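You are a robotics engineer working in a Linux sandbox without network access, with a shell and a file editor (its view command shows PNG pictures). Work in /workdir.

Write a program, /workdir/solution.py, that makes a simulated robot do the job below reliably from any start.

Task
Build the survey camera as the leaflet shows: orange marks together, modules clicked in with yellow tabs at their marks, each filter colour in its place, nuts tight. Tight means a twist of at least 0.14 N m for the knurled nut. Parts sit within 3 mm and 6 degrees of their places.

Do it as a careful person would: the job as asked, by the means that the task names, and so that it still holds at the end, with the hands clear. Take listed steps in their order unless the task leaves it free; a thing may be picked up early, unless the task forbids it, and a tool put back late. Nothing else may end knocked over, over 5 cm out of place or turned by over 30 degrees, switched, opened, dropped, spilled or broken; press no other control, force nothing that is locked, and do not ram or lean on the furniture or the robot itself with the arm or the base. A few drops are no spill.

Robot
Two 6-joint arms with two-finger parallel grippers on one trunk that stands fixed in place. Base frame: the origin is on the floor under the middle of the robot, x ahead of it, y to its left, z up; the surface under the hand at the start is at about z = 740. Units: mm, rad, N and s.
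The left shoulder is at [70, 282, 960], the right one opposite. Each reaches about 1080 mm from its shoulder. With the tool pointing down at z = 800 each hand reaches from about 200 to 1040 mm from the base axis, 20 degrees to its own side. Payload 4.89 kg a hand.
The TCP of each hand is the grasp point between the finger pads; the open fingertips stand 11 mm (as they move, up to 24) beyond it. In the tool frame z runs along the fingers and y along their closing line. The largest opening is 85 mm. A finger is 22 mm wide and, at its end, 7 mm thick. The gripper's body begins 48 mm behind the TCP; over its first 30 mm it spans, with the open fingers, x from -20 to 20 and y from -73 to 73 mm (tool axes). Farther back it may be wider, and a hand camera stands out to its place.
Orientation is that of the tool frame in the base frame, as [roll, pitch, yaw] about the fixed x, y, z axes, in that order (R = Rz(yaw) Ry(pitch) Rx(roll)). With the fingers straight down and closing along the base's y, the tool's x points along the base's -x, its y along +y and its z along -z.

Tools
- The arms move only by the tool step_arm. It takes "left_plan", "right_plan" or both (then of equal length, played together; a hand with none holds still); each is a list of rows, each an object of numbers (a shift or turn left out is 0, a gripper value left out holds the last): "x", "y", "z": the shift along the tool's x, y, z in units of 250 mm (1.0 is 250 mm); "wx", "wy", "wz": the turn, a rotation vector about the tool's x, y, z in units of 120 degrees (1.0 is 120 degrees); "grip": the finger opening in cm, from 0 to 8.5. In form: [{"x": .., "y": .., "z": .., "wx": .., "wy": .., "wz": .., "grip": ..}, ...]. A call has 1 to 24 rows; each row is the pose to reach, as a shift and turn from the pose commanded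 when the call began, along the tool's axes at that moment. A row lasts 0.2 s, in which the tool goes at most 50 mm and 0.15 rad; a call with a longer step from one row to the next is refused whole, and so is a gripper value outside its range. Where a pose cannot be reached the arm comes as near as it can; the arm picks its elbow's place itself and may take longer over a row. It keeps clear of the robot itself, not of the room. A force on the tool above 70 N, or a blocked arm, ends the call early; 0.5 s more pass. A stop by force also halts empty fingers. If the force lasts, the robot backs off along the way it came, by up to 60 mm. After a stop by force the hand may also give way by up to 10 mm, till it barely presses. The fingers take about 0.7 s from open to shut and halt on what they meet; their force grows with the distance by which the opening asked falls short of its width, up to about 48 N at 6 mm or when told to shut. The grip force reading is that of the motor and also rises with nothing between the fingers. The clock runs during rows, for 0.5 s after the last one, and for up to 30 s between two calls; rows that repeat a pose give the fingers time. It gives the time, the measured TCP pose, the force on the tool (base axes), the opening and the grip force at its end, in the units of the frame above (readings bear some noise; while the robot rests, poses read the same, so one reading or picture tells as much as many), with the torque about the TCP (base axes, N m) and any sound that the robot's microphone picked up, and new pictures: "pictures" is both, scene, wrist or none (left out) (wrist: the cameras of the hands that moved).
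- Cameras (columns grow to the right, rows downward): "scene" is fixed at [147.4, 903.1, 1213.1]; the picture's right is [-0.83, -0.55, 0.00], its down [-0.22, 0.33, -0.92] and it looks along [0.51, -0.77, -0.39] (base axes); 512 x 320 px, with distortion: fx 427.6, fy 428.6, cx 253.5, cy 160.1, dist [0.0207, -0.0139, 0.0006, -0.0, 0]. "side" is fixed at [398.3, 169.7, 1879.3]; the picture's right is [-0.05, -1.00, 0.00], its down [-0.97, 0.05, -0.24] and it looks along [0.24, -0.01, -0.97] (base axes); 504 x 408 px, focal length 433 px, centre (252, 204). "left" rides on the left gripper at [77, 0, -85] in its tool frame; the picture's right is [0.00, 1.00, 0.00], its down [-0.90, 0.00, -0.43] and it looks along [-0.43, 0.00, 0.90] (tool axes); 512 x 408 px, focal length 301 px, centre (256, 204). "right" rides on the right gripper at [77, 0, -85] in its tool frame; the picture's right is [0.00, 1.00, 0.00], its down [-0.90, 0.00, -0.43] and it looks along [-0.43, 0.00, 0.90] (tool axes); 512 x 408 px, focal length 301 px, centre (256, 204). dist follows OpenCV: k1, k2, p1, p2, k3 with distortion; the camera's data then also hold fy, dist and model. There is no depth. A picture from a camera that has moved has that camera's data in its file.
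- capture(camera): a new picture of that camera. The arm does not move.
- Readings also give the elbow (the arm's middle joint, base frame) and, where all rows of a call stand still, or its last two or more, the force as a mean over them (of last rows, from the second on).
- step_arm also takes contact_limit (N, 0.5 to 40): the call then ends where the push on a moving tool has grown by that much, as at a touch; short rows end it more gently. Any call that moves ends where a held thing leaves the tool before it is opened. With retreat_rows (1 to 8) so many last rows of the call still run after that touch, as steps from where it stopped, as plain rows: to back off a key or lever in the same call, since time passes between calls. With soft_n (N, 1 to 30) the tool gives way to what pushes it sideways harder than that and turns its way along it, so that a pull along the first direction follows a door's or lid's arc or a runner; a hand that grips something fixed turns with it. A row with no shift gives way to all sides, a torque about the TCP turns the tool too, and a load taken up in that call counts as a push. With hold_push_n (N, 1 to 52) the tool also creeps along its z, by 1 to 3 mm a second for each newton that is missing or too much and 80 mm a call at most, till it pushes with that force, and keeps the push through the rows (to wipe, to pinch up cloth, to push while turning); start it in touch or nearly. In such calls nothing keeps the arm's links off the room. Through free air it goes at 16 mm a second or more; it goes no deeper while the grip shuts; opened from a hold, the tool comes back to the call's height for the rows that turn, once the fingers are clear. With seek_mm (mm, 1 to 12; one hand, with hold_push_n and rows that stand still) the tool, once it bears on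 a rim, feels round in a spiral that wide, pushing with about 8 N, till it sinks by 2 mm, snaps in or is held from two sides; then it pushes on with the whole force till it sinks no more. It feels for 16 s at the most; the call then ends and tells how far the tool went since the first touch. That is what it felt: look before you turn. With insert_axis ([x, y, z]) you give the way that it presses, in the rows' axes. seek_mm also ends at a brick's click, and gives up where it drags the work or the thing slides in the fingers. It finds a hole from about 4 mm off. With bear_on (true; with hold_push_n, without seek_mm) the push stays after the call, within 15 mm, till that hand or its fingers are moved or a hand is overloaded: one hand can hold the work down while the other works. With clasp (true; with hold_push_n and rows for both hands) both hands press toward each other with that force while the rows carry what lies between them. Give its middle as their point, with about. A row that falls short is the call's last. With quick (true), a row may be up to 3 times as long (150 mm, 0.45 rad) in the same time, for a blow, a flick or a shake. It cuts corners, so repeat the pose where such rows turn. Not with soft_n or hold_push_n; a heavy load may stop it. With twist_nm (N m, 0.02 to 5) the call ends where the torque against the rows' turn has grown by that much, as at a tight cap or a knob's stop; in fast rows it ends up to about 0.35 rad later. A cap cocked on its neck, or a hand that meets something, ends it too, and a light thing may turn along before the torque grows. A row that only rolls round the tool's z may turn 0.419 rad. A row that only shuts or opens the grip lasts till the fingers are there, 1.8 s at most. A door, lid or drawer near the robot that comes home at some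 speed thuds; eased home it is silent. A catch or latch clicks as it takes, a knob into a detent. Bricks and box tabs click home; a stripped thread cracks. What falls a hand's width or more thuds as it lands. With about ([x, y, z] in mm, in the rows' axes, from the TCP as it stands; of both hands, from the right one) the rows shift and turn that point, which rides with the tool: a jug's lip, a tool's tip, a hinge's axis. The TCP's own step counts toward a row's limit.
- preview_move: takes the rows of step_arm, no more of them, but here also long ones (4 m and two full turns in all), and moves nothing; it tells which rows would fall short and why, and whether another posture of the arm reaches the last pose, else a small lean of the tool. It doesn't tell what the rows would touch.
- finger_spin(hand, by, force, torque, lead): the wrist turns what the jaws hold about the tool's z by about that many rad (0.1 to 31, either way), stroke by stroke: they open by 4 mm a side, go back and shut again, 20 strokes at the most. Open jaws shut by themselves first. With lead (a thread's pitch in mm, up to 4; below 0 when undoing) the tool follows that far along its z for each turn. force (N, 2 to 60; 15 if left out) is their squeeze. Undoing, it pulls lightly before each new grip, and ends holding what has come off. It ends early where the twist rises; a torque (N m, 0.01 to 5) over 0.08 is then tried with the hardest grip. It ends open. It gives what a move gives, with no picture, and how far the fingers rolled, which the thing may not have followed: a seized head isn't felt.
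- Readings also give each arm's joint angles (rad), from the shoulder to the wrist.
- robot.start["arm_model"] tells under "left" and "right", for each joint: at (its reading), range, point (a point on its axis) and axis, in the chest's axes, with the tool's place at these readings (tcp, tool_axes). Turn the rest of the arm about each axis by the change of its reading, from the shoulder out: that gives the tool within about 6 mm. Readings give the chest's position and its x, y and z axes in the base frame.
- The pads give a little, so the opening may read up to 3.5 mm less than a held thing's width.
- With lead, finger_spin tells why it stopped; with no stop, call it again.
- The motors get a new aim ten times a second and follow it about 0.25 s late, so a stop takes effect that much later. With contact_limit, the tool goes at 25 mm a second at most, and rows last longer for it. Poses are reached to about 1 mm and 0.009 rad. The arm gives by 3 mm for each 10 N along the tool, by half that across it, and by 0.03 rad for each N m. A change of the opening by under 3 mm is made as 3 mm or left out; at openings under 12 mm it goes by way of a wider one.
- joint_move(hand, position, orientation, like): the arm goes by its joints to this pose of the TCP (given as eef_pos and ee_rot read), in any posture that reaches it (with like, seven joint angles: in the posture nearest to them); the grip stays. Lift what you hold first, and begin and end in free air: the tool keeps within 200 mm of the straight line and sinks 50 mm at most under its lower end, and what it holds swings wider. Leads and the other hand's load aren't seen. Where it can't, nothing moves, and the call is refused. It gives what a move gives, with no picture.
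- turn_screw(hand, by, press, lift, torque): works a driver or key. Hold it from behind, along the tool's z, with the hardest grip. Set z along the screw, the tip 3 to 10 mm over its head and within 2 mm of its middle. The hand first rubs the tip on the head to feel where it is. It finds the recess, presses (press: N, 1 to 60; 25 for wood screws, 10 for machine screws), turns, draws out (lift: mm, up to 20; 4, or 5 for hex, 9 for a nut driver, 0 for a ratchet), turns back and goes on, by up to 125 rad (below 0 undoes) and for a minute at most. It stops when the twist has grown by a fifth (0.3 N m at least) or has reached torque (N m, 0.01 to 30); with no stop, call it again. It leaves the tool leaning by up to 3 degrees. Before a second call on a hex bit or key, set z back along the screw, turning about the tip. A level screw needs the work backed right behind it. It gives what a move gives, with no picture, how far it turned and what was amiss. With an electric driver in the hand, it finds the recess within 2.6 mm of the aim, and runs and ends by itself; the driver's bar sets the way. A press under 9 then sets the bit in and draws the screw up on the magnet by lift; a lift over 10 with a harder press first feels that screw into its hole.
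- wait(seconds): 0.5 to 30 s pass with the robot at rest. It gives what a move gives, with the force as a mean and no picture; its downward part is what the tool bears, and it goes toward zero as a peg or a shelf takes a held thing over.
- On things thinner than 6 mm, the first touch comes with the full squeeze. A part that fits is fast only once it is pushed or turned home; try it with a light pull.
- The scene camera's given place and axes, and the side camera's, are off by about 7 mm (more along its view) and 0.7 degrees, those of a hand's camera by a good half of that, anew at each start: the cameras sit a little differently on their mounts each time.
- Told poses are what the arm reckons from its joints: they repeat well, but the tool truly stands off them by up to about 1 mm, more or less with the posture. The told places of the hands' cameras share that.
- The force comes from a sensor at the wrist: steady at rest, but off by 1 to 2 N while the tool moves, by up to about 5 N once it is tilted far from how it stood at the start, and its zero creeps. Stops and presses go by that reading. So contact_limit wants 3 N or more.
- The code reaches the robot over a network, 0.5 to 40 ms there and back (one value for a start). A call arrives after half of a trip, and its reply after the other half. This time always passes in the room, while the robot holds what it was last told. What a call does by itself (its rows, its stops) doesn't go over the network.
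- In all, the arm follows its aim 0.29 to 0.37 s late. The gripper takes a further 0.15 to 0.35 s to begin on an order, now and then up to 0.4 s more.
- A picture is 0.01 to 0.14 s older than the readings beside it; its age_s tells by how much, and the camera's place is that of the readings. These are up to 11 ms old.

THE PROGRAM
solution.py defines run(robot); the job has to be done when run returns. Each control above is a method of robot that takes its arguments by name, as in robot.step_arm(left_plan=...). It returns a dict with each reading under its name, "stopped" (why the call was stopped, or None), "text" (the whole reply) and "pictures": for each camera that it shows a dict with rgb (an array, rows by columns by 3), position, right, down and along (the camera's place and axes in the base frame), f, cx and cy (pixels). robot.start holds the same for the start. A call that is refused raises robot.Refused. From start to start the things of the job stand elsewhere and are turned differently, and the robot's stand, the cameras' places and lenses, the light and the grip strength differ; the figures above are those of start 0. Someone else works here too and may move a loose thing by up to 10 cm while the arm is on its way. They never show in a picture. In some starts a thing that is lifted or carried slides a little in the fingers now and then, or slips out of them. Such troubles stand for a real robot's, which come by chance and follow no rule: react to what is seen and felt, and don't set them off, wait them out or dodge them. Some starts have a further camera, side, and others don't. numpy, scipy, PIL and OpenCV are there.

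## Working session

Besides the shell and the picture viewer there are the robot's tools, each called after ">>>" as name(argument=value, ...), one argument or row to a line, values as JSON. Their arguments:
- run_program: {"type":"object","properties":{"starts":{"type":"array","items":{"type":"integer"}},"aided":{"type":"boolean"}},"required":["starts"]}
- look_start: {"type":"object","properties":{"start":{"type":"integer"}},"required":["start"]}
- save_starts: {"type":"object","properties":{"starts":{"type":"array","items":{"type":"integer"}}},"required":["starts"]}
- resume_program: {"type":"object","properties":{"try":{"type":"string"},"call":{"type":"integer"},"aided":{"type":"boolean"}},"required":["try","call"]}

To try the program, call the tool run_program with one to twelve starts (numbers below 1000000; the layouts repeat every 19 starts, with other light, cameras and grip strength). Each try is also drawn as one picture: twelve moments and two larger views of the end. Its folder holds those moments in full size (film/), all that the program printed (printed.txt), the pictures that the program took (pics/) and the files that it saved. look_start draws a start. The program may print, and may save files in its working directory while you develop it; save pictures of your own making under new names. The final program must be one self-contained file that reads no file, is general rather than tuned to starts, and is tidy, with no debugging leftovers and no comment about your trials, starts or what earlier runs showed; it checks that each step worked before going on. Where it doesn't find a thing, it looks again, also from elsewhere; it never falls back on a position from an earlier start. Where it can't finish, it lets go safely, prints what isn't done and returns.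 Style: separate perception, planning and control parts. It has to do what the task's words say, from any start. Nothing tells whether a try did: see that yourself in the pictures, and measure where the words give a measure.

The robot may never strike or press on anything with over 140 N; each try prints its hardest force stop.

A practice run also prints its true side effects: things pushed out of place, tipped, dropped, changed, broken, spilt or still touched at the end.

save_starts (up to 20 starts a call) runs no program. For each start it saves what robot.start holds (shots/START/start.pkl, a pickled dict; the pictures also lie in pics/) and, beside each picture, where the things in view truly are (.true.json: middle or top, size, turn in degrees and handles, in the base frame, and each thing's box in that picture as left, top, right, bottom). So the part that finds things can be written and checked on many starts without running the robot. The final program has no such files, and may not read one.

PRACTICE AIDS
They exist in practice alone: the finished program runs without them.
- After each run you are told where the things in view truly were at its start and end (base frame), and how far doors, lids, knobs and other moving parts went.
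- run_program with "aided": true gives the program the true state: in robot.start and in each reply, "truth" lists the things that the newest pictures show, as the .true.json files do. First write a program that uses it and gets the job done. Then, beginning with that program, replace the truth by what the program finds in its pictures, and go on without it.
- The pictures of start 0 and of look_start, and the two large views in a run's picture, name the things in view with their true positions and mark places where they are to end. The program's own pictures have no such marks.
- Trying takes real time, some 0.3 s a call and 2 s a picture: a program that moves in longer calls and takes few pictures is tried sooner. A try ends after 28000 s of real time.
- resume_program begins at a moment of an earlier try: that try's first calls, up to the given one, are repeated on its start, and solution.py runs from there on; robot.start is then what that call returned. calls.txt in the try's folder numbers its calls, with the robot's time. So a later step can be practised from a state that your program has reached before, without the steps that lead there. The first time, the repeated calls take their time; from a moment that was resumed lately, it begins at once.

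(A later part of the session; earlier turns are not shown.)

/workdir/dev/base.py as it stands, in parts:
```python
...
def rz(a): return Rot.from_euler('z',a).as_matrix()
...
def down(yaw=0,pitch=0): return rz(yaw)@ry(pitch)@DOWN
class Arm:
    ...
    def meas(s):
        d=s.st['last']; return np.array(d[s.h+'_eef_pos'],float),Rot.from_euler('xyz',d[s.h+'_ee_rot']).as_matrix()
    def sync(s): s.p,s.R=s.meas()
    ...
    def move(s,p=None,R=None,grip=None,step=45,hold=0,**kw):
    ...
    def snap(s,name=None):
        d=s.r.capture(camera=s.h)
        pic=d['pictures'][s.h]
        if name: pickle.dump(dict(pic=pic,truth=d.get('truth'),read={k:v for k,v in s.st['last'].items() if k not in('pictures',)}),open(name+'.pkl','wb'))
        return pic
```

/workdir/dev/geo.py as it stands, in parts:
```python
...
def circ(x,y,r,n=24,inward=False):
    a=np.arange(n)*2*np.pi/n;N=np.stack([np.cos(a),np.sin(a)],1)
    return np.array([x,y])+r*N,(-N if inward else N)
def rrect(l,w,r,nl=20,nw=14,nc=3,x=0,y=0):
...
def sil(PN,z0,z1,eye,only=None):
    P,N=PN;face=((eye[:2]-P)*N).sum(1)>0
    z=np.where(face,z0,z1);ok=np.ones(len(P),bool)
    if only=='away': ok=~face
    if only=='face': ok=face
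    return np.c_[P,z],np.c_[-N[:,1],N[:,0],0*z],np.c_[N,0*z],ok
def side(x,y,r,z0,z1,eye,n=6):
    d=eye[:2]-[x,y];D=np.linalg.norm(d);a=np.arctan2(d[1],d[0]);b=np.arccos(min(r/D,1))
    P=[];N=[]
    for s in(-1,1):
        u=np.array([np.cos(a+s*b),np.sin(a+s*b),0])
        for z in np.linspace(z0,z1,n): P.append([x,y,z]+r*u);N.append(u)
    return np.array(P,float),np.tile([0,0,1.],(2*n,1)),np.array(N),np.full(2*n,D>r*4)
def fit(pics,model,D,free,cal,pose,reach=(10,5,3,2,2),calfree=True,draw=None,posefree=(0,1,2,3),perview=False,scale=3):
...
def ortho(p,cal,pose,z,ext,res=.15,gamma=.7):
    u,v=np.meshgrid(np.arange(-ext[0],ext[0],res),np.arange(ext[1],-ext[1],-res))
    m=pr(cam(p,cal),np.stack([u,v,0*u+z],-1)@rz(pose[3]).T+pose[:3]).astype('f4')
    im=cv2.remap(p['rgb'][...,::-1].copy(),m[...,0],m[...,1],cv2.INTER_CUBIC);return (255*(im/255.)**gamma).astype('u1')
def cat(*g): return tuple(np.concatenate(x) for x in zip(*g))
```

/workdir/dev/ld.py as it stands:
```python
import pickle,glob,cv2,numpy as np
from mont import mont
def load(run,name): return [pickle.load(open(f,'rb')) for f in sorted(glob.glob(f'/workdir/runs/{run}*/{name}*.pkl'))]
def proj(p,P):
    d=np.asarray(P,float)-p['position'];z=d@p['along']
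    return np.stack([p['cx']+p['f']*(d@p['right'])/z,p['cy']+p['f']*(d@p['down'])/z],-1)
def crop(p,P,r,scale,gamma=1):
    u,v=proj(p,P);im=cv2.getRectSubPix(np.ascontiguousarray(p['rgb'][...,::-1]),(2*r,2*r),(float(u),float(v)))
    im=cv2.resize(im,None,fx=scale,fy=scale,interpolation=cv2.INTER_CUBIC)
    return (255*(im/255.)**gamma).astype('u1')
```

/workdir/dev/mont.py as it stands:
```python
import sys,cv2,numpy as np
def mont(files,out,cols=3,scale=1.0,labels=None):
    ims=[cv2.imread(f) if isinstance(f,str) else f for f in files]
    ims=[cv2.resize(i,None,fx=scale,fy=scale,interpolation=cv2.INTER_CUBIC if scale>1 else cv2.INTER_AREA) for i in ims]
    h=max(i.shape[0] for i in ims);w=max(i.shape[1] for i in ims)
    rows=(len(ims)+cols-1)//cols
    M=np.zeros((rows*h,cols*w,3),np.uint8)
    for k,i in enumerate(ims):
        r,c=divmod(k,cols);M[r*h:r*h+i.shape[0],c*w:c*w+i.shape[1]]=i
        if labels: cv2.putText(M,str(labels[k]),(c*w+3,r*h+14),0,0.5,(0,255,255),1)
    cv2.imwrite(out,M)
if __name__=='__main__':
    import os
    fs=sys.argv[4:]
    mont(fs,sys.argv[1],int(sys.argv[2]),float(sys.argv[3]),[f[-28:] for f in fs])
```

```bash
cd /workdir/dev; cat > g3.py <<'E'
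from geo import *
DK=[-.33,-.33,-.33];BR=[.33,.33,.33]
calL=np.load('calL.npy');calR=np.load('calR.npy')
def tri(x,y,a,b,z):
    V=np.array([[x-a,y+b],[x,y-b],[x+a,y+b]]);P=[];N=[]
    for i in range(3):
        p,q=V[i],V[(i+1)%3];d=(q-p)/np.linalg.norm(q-p)
        for t in(.3,.5,.7):P.append(p+t*(q-p));N.append([d[1],-d[0]])
    return np.array(P),np.array(N)
def chas(D,e):
    Q=[(x*D['px'],y*D['py']) for x in(-1,1) for y in(-1,1)]
    o=rrect(D['l'],D['w'],D['r'],nc=0);i=rrect(D['l']-2*D['t'],D['w']-2*D['t'],D['r']+5,nc=0)
    return [(sil(o,D['h'],D['h'],e),DK),(sil((i[0],-i[1]),D['h'],D['h'],e),DK),
      (sil(o,0,0,e,'face'),None),
      (cat(*[side(x,y,D['R'],12,28,e) for x,y in Q]),None),
      (cat(*[side(x,y,D['rs'],38,43,e,3) for x,y in Q]),None),
      (cat(*[sil(circ(x,y,D['rs'],10),D['H'],D['H'],e,'away') for x,y in Q]),None),
      (sil(tri(D['tx'],D['ty'],D['ta'],D['tb'],0),D['f'],D['f'],e),[-.5,0,.5]),
      (cat(*[sil(rrect(D['rw'],D['rl'],0,1,12,0,x=x),D['rh'],D['rh'],e) for x in(-D['rx'],0,D['rx'])]),DK)]
P=[d['pic'] for d in load('004','chas')]
D0=dict(l=166,w=106,r=10,t=3,h=12,px=71,py=41,R=4.5,rs=2.5,H=46,tx=-23,ty=-44,ta=5,tb=3.5,f=3,rw=5,rl=80,rh=6,rx=52)
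cal,pose,D=fit(P,lambda D,e:chas(D,e)[:1],D0,['h'],calL,[784,125,741.3,np.radians(170)],reach=(8,5,3,2),calfree=False,posefree=(0,1,3))
cal,pose,D=fit(P,chas,D,[k for k in D0 if k not in('r',)],calL,pose,reach=(3,3,3,2,2),calfree=False,posefree=(0,1,3),draw=('../v/a.png',[0,1,4,7],2))
np.save('chas.npy',pose)
def cup(D,e):
    return [(sil(circ(0,0,D['R']),0,D['h'],e),[-.5,-.3,.8]),(sil(circ(0,0,D['R']),D['h'],D['h'],e,'face'),DK),(sil(circ(0,0,D['w']),D['H'],D['H'],e),BR),(sil(circ(0,0,D['r']),D['H2'],D['H2'],e),DK)]
P=[d['pic'] for d in load('004','cup')]
D0=dict(R=16,h=18,w=8,H=24,H2=24,r=11.5)
fit(P,cup,D0,list(D0),calR,[563,-130,740,0],reach=(5,3,2,2),calfree=False,posefree=(0,1),draw=('../v/b.png',[0,1,3,4,5,8],3),scale=5)
def nut(D,e):
    return [(sil(circ(0,0,D['R']),D['z'],D['h'],e),BR),(sil(circ(0,0,D['w']),D['H'],D['H'],e),BR)]
P=[d['pic'] for d in load('004','nut')]
D0=dict(R=8.5,z=0,h=12,w=2.5,H=12)
fit(P,nut,D0,list(D0),calL,[604,179,741.3,0],reach=(5,3,2,2),calfree=False,posefree=(0,1))
P=[d['pic'] for d in load('004','mod')]
pose=np.array([703,335,749.3,np.radians(-105)])
mont([ortho(p,calL,pose,z,(22,22),.11,.5) for z in (7,20) for p in P[:8]],'../v/c.png',4)
E
python3 g3.py
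```

```text
cal [  1.63  -2.4   -6.4   -1.94   8.66 -13.19] pose [783.36 124.46 741.3 ] 170.3 {'h': 11.48}
med abs/view [0.13, 0.08, 0.18, 0.2, 0.12, 0.24, 0.18, 0.09, 0.21, 0.14]
med abs/group [0.15]
cal [  1.63  -2.4   -6.4   -1.94   8.66 -13.19] pose [783.35 124.42 741.3 ] 170.31 {'l': 165.89, 'w': 105.81, 't': 2.91, 'h': 11.61, 'px': 71.05, 'py': 41.06, 'R': 4.49, 'rs': 2.35, 'H': 44.55, 'tx': -23.02, 'ty': -45.69, 'ta': 6.27, 'tb': 3.06, 'f': 3.89, 'rw': 4.25, 'rl': 79.47, 'rh': 6.77, 'rx': 52.08}
med abs/view [0.19, 0.16, 0.15, 0.18, 0.15, 0.16, 0.21, 0.21, 0.21, 0.16]
med abs/group [0.15, 0.12, 1.49, 0.23, 0.55, 0.51, 0.13, 0.19]
cal [ 1.77  0.82  3.5  -1.48 -0.54  6.58] pose [ 563.46 -129.93  740.  ] 0.0 {'R': 15.8, 'h': 19.06, 'w': 8.37, 'H': 25.38, 'H2': 22.85, 'r': 11.36}
med abs/view [0.21, 0.33, 0.34, 0.37, 0.53, 0.17, 0.33, 0.56, 0.39]
med abs/group [0.36, 0.22, 0.3, 0.4]
cal [  1.63  -2.4   -6.4   -1.94   8.66 -13.19] pose [603.34 178.56 741.3 ] 0.0 {'R': 8.79, 'z': 3.58, 'h': 10.75, 'w': 2.8, 'H': 11.61}
med abs/view [0.39, 0.13, 0.15, 0.17, 0.19]
med abs/group [0.18, 0.21]
```

View /workdir/v/a.png

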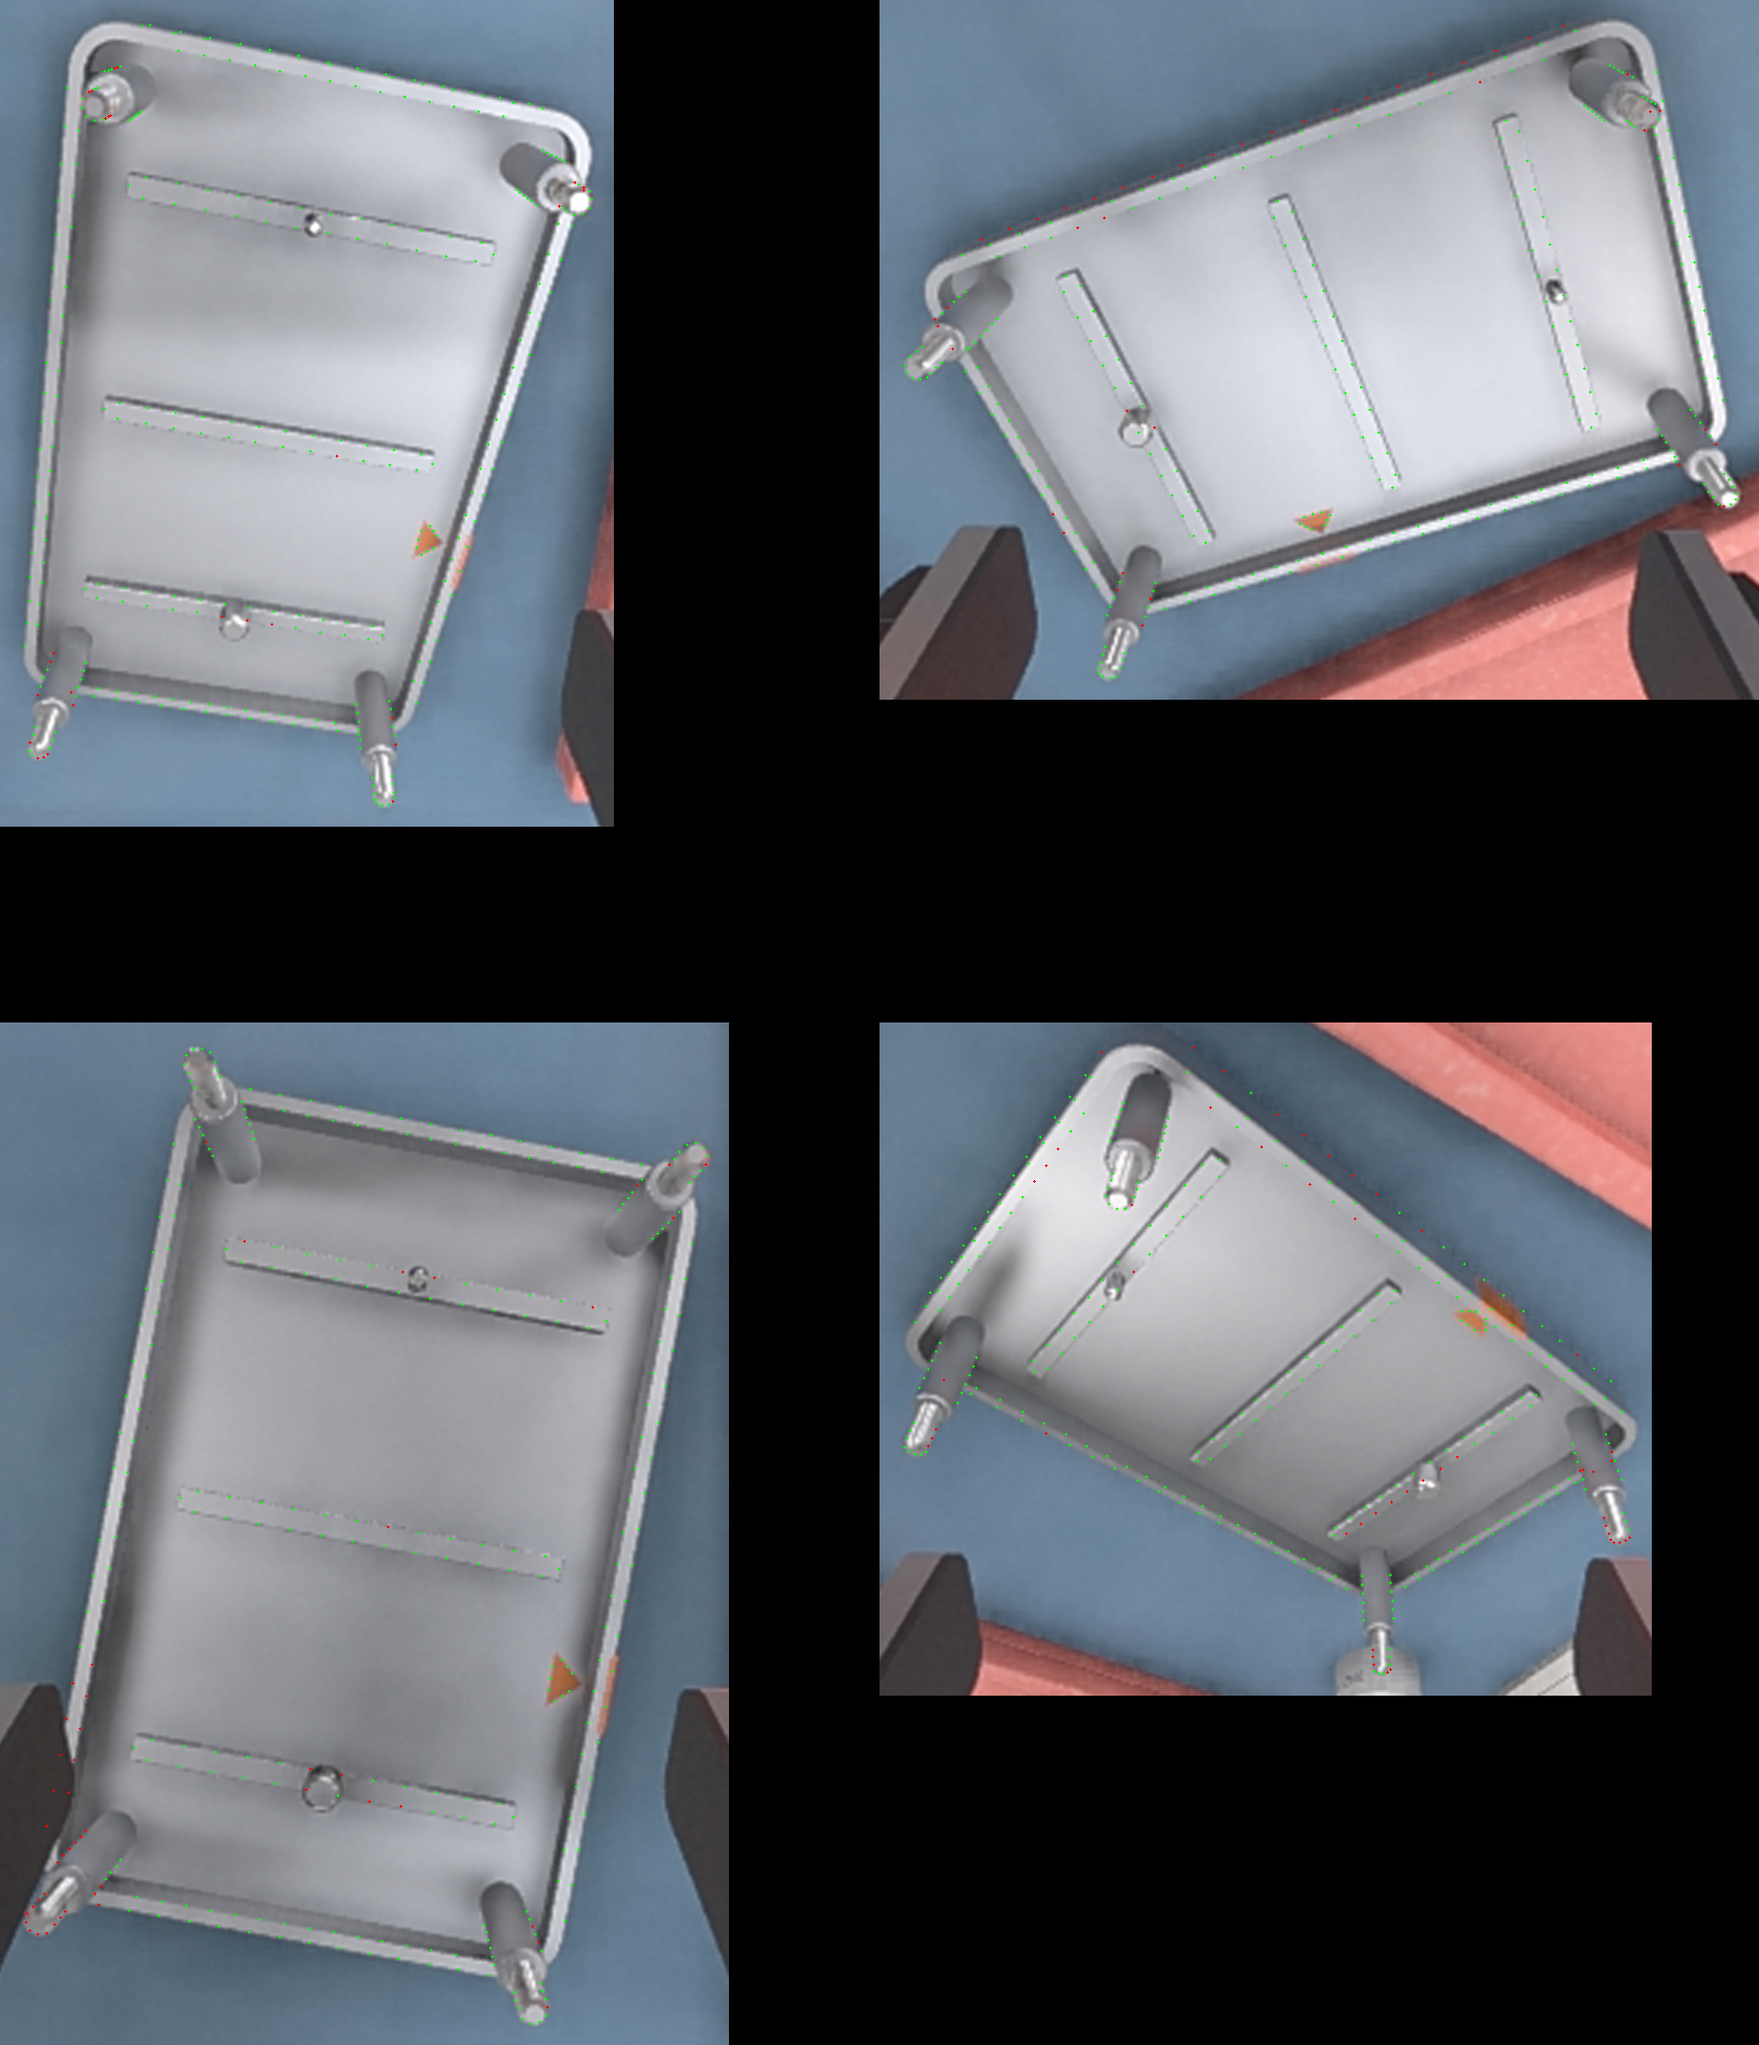

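View /workdir/v/c.png

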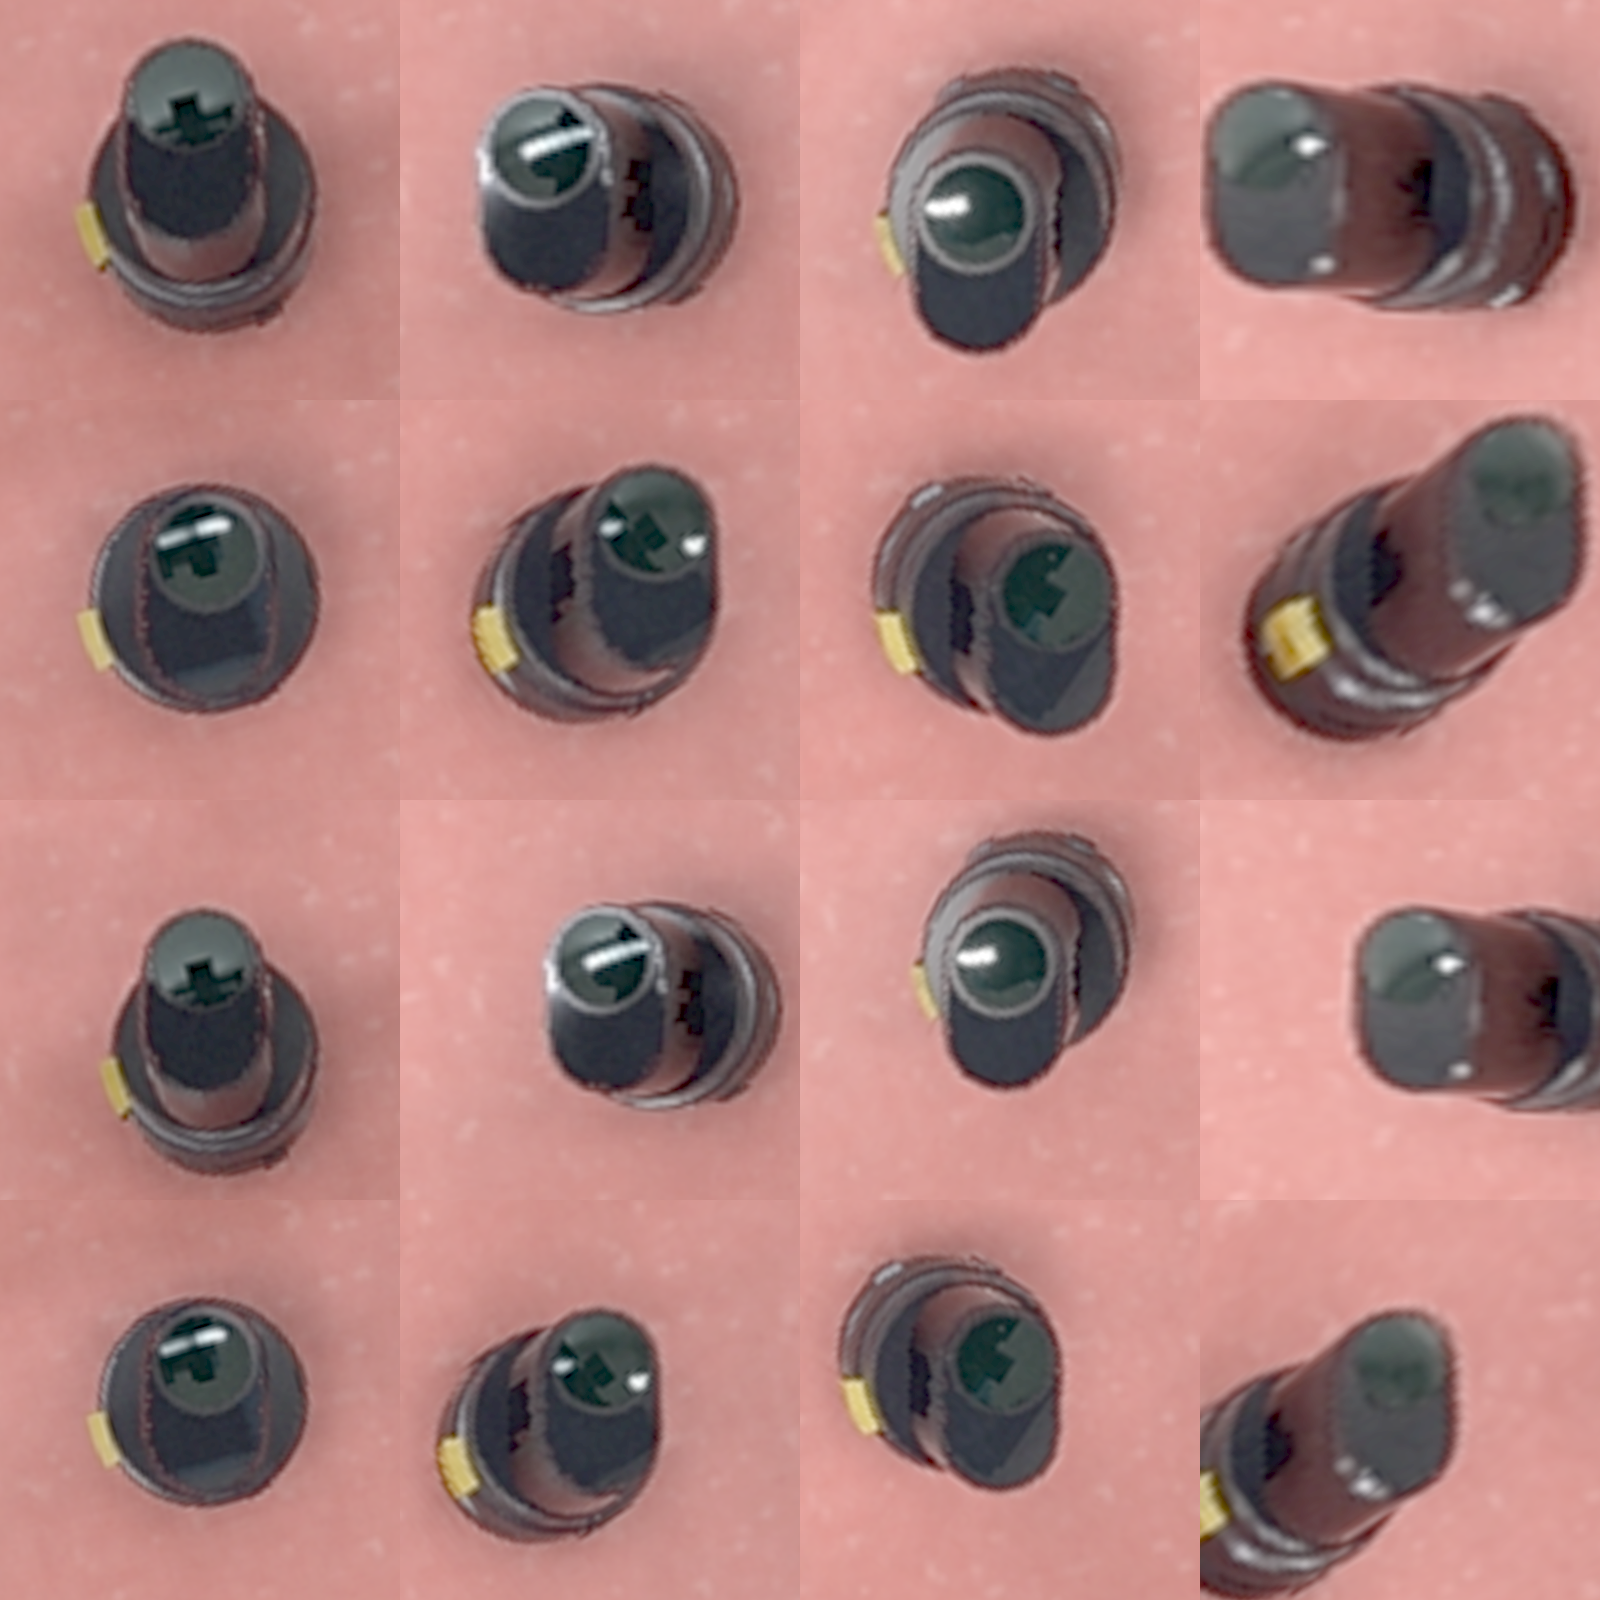

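```bash
cd /workdir; cat dev/base.py > solution.py; cat >> solution.py <<'E'
def err(A,p,R):
    q,Q=A.meas(); return (q-p).round(2),(Rot.from_matrix(Q@R.T).as_rotvec()*1000).round(1)
def brief(d,h): return {k.replace(h+'_',''):v for k,v in d.items() if (k.startswith(h) and 'joint' not in k and 'elbow' not in k) or not (k.startswith(('left','right','chest')) or k in('text','pictures','truth'))}
def run(robot):
    st={'last':robot.start}
    L=Arm(robot,'left',st);Rr=Arm(robot,'right',st)
    Rr.move([600,-300,1000])
    rng=np.random.default_rng(0)
    for i in range(5):
        p=np.array([750,100,850])+rng.uniform(-60,60,3)*[1,1,.3];R=down(rng.uniform(-2,2))
        L.sync();L.move(p,R);print('move',*err(L,p,R))
        st['last']=robot.wait(seconds=0.5);print(' wait',*err(L,p,R))
        st['last']=robot.wait(seconds=0.5);print(' wait',*err(L,p,R))
        for k in range(3):
            L.sync();L.move(p,R,hold=1);print(' corr',*err(L,p,R))
        p=p-[0,0,20];L.sync();L.move(p,R,step=5,hold=1);print(' down',*err(L,p,R))
    # finger tip height
    for g in (85,40,20,8,0):
        L.sync();L.move([680,30,790],down(np.pi/2),grip=g,hold=4); L.snap('grip%02d'%g)
        d=L.move([680,30,735],step=4,contact_limit=4);print(g,brief(d,'left'))
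        d=st['last']=robot.wait(seconds=0.5);print('   ',brief(d,'left'))
        L.sync();L.move(L.p+[0,0,10],hold=1);print('    up10',st['last']['left_eef_pos'])
    # chassis: pinch the near short wall and drag
    a=np.radians(170.3);c=np.array([783.35,124.42,0]);w=c+rz(a)@[81.5,0,0]
    R=down(a-np.pi/2)
    L.sync();L.move(w+[0,0,810],R,grip=20,hold=2);L.sync();L.move(w+[0,0,800],R,hold=1)
    L.sync();d=L.move(w+[0,0,770],R,step=5,contact_limit=4);print(brief(d,'left'))
    L.sync();d=L.move(grip=0,hold=3);print(brief(d,'left'));L.snap('pinch')
    d=L.move(L.p+[10,-80,0],step=8);print(brief(d,'left'));L.snap('pinch2')
    d=L.move(L.p+[0,0,10],step=3,hold=3);print(brief(d,'left'));L.snap('pinch3')
    d=L.move(L.p+[0,0,-10],step=3,hold=3);print(brief(d,'left'))
    d=L.move(grip=20,hold=3);L.move(L.p+[0,0,80])
E
```

```text
(no output)
```

>>> run_program(
  starts=[0],
)

```text
start 0: the program ran to its end; ended at 102 s after 73 calls; force stops 0; side effects: none; picture: runs/005_start0/film.png
truly, at the start (base frame, mm): camera chassis middle [784.0, 125.0, 763.0], turned 170.0 degrees; sensor board middle [816.0, 364.0, 755.0], turned 75.0 degrees; filter cup middle [572.0, 38.0, 752.0], turned -8.0 degrees; filter cup middle [775.0, -384.0, 752.0], turned 143.0 degrees; filter cup middle [563.0, -130.0, 752.0], turned 75.0 degrees; filter cup middle [803.0, -76.0, 760.0], turned 170.0 degrees; filter cup middle [558.0, 125.0, 752.0], turned -120.0 degrees; filter cup middle [891.0, 8.0, 752.0], turned -91.0 degrees; camera cover middle [770.0, -214.0, 766.0], turned -10.0 degrees; sensor module middle [666.0, 429.0, 758.0], turned 168.0 degrees; sensor module middle [703.0, 335.0, 758.0], turned -105.0 degrees; sensor module middle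 [703.0, 265.0, 758.0], turned -30.0 degrees; sensor module middle [695.0, 567.0, 750.0], turned 143.0 degrees; sensor module middle [550.0, 366.0, 750.0], turned 128.0 degrees; sensor module middle [609.0, 318.0, 758.0], turned 118.0 degrees; knurled nut middle [604.0, 179.0, 746.0], turned 145.0 degrees
truly, at the end (base frame, mm): camera chassis middle [801.0, 145.0, 763.0], turned 161.0 degrees; sensor board middle [818.0, 371.0, 755.0], turned 76.0 degrees; filter cup middle [572.0, 38.0, 752.0], turned -8.0 degrees; filter cup middle [775.0, -384.0, 752.0], turned 143.0 degrees; filter cup middle [563.0, -130.0, 752.0], turned 75.0 degrees; filter cup middle [803.0, -76.0, 760.0], turned 170.0 degrees; filter cup middle [558.0, 125.0, 752.0], turned -120.0 degrees; filter cup middle [891.0, 8.0, 752.0], turned -91.0 degrees; camera cover middle [770.0, -214.0, 766.0], turned -10.0 degrees; sensor module middle [667.0, 435.0, 758.0], turned 169.0 degrees; sensor module middle [705.0, 341.0, 758.0], turned -104.0 degrees; sensor module middle [705.0, 271.0, 758.0], turned -30.0 degrees; sensor module middle [695.0, 567.0, 750.0], turned 143.0 degrees; sensor module middle [550.0, 366.0, 750.0], turned 128.0 degrees; sensor module middle [611.0, 323.0, 758.0], turned 118.0 degrees; knurled nut middle [604.0, 179.0, 746.0], turned 145.0 degrees
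e tool changed by as much as was asked; the commanded pose now lies on the row's line, as far along as the tool got
0 {'stopped': "stopped in row 9 (left hand): the force on the tool changed by as much as was asked; the commanded pose now lies on the row's line, as far along as the tool got", 'clock': 84.6, 'eef_pos': [679.5, 29.9, 764.6], 'ee_rot': [3.14, -0.007, -1.566], 'force': [0.1, 0.3, 1.5], 'moment': [-0.03, 0.04, 0.03], 'finger_gap': 0.0, 'finger_force': 34.5, 'stopped in row 9 (left hand)': "the force on the tool changed by as much as was asked; the commanded pose now lies on the row's line, as far along as the tool got"}
    {'stopped': None, 'clock': 85.7, 'eef_pos': [679.5, 30.0, 764.6], 'ee_rot': [3.14, -0.009, -1.566], 'force': [0.2, 0.0, 1.0], 'mean force': [0.18, 0.12, 1.05], 'moment': [-0.01, 0.03, 0.02], 'finger_gap': 0.0, 'finger_force': 34.4}
    up10 [679.9, 29.9, 774.7]
stopped stopped in row 2 (left hand): the force on the tool changed by as much as was asked; the commanded pose now lies on the row's line, as far along as the tool got
{'stopped': "stopped in row 2 (left hand): the force on the tool changed by as much as was asked; the commanded pose now lies on the row's line, as far along as the tool got", 'clock': 90.4, 'eef_pos': [703.9, 138.1, 804.9], 'ee_rot': [-3.138, 0.003, -1.744], 'force': [-1.7, 0.8, 1.8], 'moment': [-0.12, 0.0, 0.0], 'finger_gap': 20.0, 'finger_force': 0.1, 'stopped in row 2 (left hand)': "the force on the tool changed by as much as was asked; the commanded pose now lies on the row's line, as far along as the tool got"}
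{'stopped': None, 'clock': 92.2, 'eef_pos': [703.9, 138.1, 804.9], 'ee_rot': [3.14, -0.002, -1.736], 'force': [0.1, 0.6, 0.4], 'mean force': [-0.33, 0.54, 0.56], 'moment': [-0.07, -0.01, 0.01], 'finger_gap': 0.0, 'finger_force': 39.0}
{'stopped': None, 'clock': 95.1, 'eef_pos': [714.5, 58.1, 804.5], 'ee_rot': [3.138, 0.0, -1.736], 'force': [-0.2, 0.3, 0.8], 'moment': [-0.03, -0.02, 0.01], 'finger_gap': 0.0, 'finger_force': 38.4}
{'stopped': None, 'clock': 97.2, 'eef_pos': [714.5, 58.3, 814.5], 'ee_rot': [3.138, -0.002, -1.736], 'force': [0.0, 0.2, 0.3], 'mean force': [0.14, 0.26, -0.03], 'moment': [-0.02, -0.01, -0.01], 'finger_gap': 0.0, 'finger_force': 38.9}
{'stopped': None, 'clock': 99.2, 'eef_pos': [714.6, 57.9, 804.6], 'ee_rot': [3.138, -0.002, -1.736], 'force': [0.0, 0.3, 0.4], 'mean force': [0.18, 0.32, 0.6], 'moment': [-0.04, -0.01, 0.02], 'finger_gap': 0.0, 'finger_force': 39.1}
```

```bash
cd /workdir; grep -v "^stopped" runs/005_start0/printed.txt | sed -e "s/the force on the tool changed[^\"]*\"//g" | cut -c1-260 | head -52; cd dev; python3 -c "
from ld import *
mont([d['pic']['rgb'][...,::-1] for d in load('005','grip')]+[load('005','pinch')[0]['pic']['rgb'][...,::-1]],'../v/a.png',3,1.2)"
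```

```text
move [-0.04  0.73 -0.78] [-1.3  2.2  1.3]
 wait [-0.04  0.83 -0.78] [-0.6  4.1  1.3]
 wait [-0.04  0.83 -0.78] [-0.6  4.1  1.3]
 corr [-0.34 -0.77  0.02] [ 4.1 -3.3  2.3]
 corr [0.06 0.73 0.12] [-0.6  4.1 -6.7]
 corr [ 0.36 -0.57  0.22] [ 0.6 -4.1  3.3]
 down [-0.04  0.43 -0.08] [ 0.6 -4.1  3.3]
move [0.41 0.67 0.06] [-3.   4.3 -3.4]
 wait [ 0.41  0.47 -0.04] [-3.   4.3 -5.4]
 wait [ 0.41  0.47 -0.04] [-3.   4.3 -5.4]
 corr [ 0.01 -0.93 -0.04] [-3.8  4.9  3.6]
 corr [ 0.31  0.87 -0.24] [ 2.7 -1.3  3.6]
 corr [-0.39 -0.63 -0.34] [ 2.  -2.3 -5.4]
 down [-0.19 -0.23 -0.44] [ 2.  -2.3 -5.4]
move [ 0.47 -0.11  0.23] [-2.1  2.7  1.5]
 wait [ 0.57 -0.11  0.33] [-2.1  2.7  3.5]
 wait [ 0.57 -0.11  0.33] [-2.1  2.7  3.5]
 corr [0.07 0.69 0.53] [-2.1  2.7  3.5]
 corr [-0.43 -0.81 -0.67] [ 2.2 -4.9  3.4]
 corr [0.17 0.89 0.33] [-2.5  1.8 -4.5]
 down [-0.33 -0.81  0.13] [ 1.3 -4.5 -4.6]
move [ 0.41 -0.03 -0.37] [6.  4.4 5.8]
 wait [ 0.51  0.37 -0.17] [3.8 4.8 3.8]
 wait [ 0.51  0.37 -0.17] [3.8 4.8 3.8]
 corr [ 0.51  0.47 -0.17] [-3.  -0.4  3.8]
 corr [-0.39 -0.03  0.03] [-2.7 -1.4 -5.2]
 corr [-0.39 -0.03  0.03] [-3.7 -1.5  3.8]
 down [0.41 0.27 0.53] [ 3.9  4.8 -4.2]
move [-0.18 -0.28 -0.09] [-0.6 -4.   3.7]
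 wait [-0.28 -0.48 -0.29] [-0.  -2.1  1.7]
 wait [-0.28 -0.48 -0.29] [-0.  -2.1  1.7]
 corr [-0.28 -0.48 -0.29] [-0.  -2.1  1.7]
 corr [0.32 0.82 0.61] [-0.  -2.1  1.7]
 corr [ 0.02 -0.58 -0.59] [-0.  -2.1  1.7]
 down [-0.38  0.32  0.41] [ 6.9  3.  -6.4]
85 {'stopped': "stopped in row 12 (left hand): , 'clock': 60.6, 'eef_pos': [680.3, 29.7, 751.5], 'ee_rot': [3.141, 0.0, -1.573], 'force': [-0.2, 0.1, 0.7], 'moment': [0.0, -0.04, 0.02], 'finger_gap': 85.2, 'finger_force': 0.1, 'stopped in row 12 (left hand)': 
    {'stopped': None, 'clock': 61.7, 'eef_pos': [680.5, 29.7, 751.5], 'ee_rot': [3.141, 0.0, -1.573], 'force': [-0.4, -0.1, 1.0], 'mean force': [-0.45, 0.01, 1.07], 'moment': [0.01, -0.05, 0.01], 'finger_gap': 85.2, 'finger_force': 0.0}
    up10 [680.3, 29.7, 761.2]
40 {'stopped': "stopped in row 9 (left hand): , 'clock': 66.7, 'eef_pos': [680.3, 30.6, 763.4], 'ee_rot': [3.138, -0.007, -1.563], 'force': [-0.2, -0.5, 0.9], 'moment': [0.06, -0.05, 0.01], 'finger_gap': 40.0, 'finger_force': 0.0, 'stopped in row 9 (left hand)
    {'stopped': None, 'clock': 67.7, 'eef_pos': [680.3, 30.6, 763.4], 'ee_rot': [3.138, -0.007, -1.563], 'force': [0.0, -0.3, 1.0], 'mean force': [-0.18, -0.07, 0.98], 'moment': [0.02, -0.01, 0.01], 'finger_gap': 40.0, 'finger_force': 0.1}
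    up10 [680.6, 29.5, 772.7]
20 {'stopped': "stopped in row 9 (left hand): , 'clock': 72.7, 'eef_pos': [679.7, 30.4, 764.8], 'ee_rot': [3.141, 0.003, -1.574], 'force': [-0.3, 0.3, 1.6], 'moment': [-0.06, -0.05, 0.01], 'finger_gap': 20.0, 'finger_force': 0.0, 'stopped in row 9 (left hand)'
    {'stopped': None, 'clock': 73.7, 'eef_pos': [679.6, 30.4, 764.8], 'ee_rot': [3.141, 0.003, -1.574], 'force': [-0.4, 0.3, 0.8], 'mean force': [-0.22, 0.36, 0.83], 'moment': [-0.04, -0.06, 0.02], 'finger_gap': 20.0, 'finger_force': 0.0}
    up10 [679.6, 30.3, 774.6]
8 {'stopped': "stopped in row 9 (left hand): , 'clock': 78.7, 'eef_pos': [679.7, 29.9, 765.0], 'ee_rot': [3.141, 0.003, -1.574], 'force': [-0.3, 0.0, 1.8], 'moment': [0.02, -0.01, 0.02], 'finger_gap': 8.5, 'finger_force': 0.3, 'stopped in row 9 (left hand)': "
    {'stopped': None, 'clock': 79.7, 'eef_pos': [679.7, 29.9, 765.0], 'ee_rot': [-3.14, 0.003, -1.574], 'force': [-0.3, 0.0, 0.7], 'mean force': [-0.18, -0.01, 1.09], 'moment': [0.01, -0.05, 0.02], 'finger_gap': 8.5, 'finger_force': 0.0}
    up10 [679.9, 29.9, 775.5]
0 {'stopped': "stopped in row 9 (left hand): , 'clock': 84.6, 'eef_pos': [679.5, 29.9, 764.6], 'ee_rot': [3.14, -0.007, -1.566], 'force': [0.1, 0.3, 1.5], 'moment': [-0.03, 0.04, 0.03], 'finger_gap': 0.0, 'finger_force': 34.5, 'stopped in row 9 (left hand)': "
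    {'stopped': None, 'clock': 85.7, 'eef_pos': [679.5, 30.0, 764.6], 'ee_rot': [3.14, -0.009, -1.566], 'force': [0.2, 0.0, 1.0], 'mean force': [0.18, 0.12, 1.05], 'moment': [-0.01, 0.03, 0.02], 'finger_gap': 0.0, 'finger_force': 34.4}
    up10 [679.9, 29.9, 774.7]
{'stopped': "stopped in row 2 (left hand): , 'clock': 90.4, 'eef_pos': [703.9, 138.1, 804.9], 'ee_rot': [-3.138, 0.003, -1.744], 'force': [-1.7, 0.8, 1.8], 'moment': [-0.12, 0.0, 0.0], 'finger_gap': 20.0, 'finger_force': 0.1, 'stopped in row 2 (left hand)': "}
{'stopped': None, 'clock': 92.2, 'eef_pos': [703.9, 138.1, 804.9], 'ee_rot': [3.14, -0.002, -1.736], 'force': [0.1, 0.6, 0.4], 'mean force': [-0.33, 0.54, 0.56], 'moment': [-0.07, -0.01, 0.01], 'finger_gap': 0.0, 'finger_force': 39.0}
```

View /workdir/v/a.png

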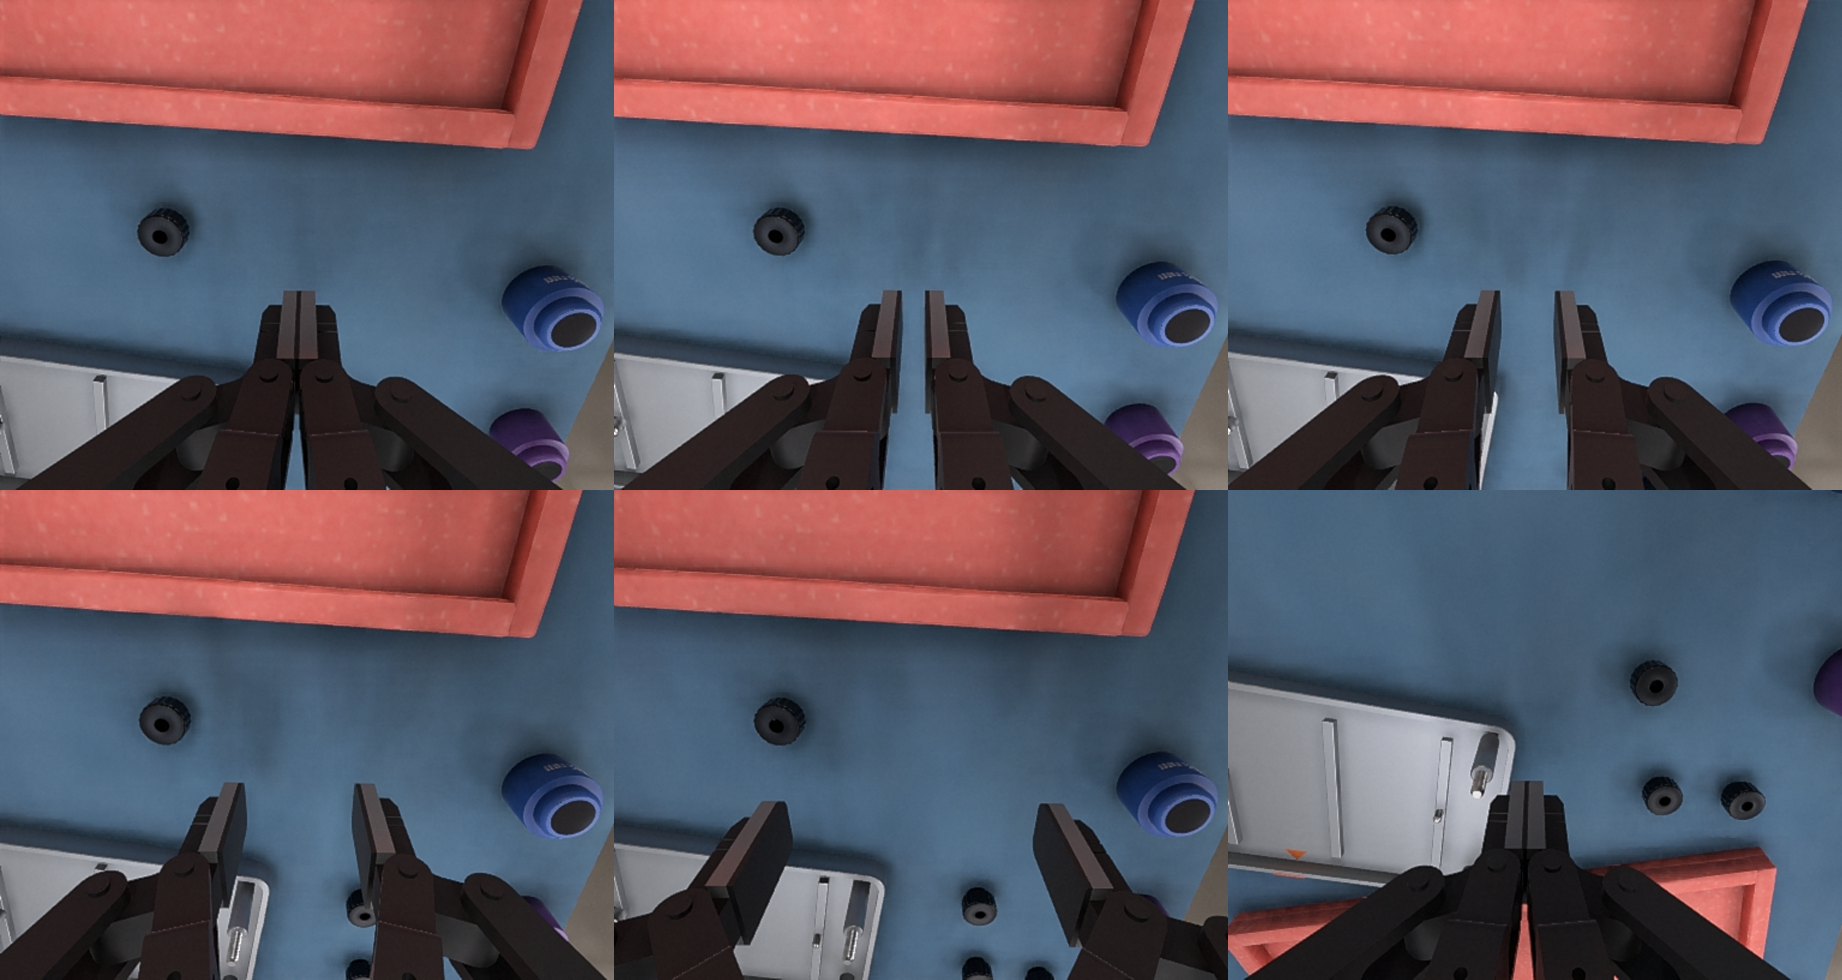

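```bash
cd /workdir; cat dev/base.py > solution.py; cat >> solution.py <<'E'
def err(A,p,R):
    q,Q=A.meas(); return (q-p).round(2),(Rot.from_matrix(Q@R.T).as_rotvec()*1000).round(1)
def brief(d,h): return {k.replace(h+'_',''):(v[:30] if isinstance(v,str) else v) for k,v in d.items() if (k.startswith(h) and 'joint' not in k and 'elbow' not in k) or not (k.startswith(('left','right','chest','stopped in')) or k in('text','pictures','truth'))}
def run(robot):
    st={'last':robot.start}
    L=Arm(robot,'left',st);Rr=Arm(robot,'right',st)
    Rr.move([600,-300,1000])
    p=np.array([750,100,850.]);R=down(0.5)
    L.move(p,R,hold=3)
    def show(t): print(t,*err(L,p,R),st['last']['left_joint angles'])
    show('0')
    for k in list(range(1,9))+list(range(7,-1,-1)):
        L.move(p+[.3*k,0,0],R,hold=1);show('x%.1f'%(.3*k))
    for k in list(range(1,9))+list(range(7,-1,-1)):
        L.move(p,down(.5+.002*k),hold=1);show('yaw%d'%(2*k))
    for k in range(6):
        L.move(p+np.random.randn(3)*10,down(.5+np.random.randn()*.1));L.move(p,R,hold=2);show('ret')
    for k in range(3):
        L.move(p+[0,0,20],R);L.move(p,R,step=2,hold=2);show('slow')
    # chassis: pinch the near short wall and drag
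    a=np.radians(170.3);c=np.array([783.35,124.42,0]);w=c+rz(a)@[81.5,0,0]
    R=down(a-np.pi/2)
    L.move(w+[0,0,850],R,grip=16,hold=2);L.move(w+[0,0,800],R,hold=1)
    d=L.move(w+[0,0,770],R,step=5,contact_limit=5);print(brief(d,'left'))
    d=L.move(grip=0,hold=3);print(brief(d,'left'));L.snap('pinch')
    d=L.move(L.p+[10,-70,0],step=8);print(brief(d,'left'));L.snap('pinch2')
    d=L.move(L.p+[0,0,10],step=3,hold=3);print(brief(d,'left'));L.snap('pinch3')
    d=L.move(L.p,rz(0.6)@R,hold=3);print(brief(d,'left'))
    d=L.move(L.p+[0,0,-10],step=3,hold=3);print(brief(d,'left'))
    d=L.move(grip=16,hold=3);L.move(L.p+[0,0,80])
E
```

```text
(no output)
```

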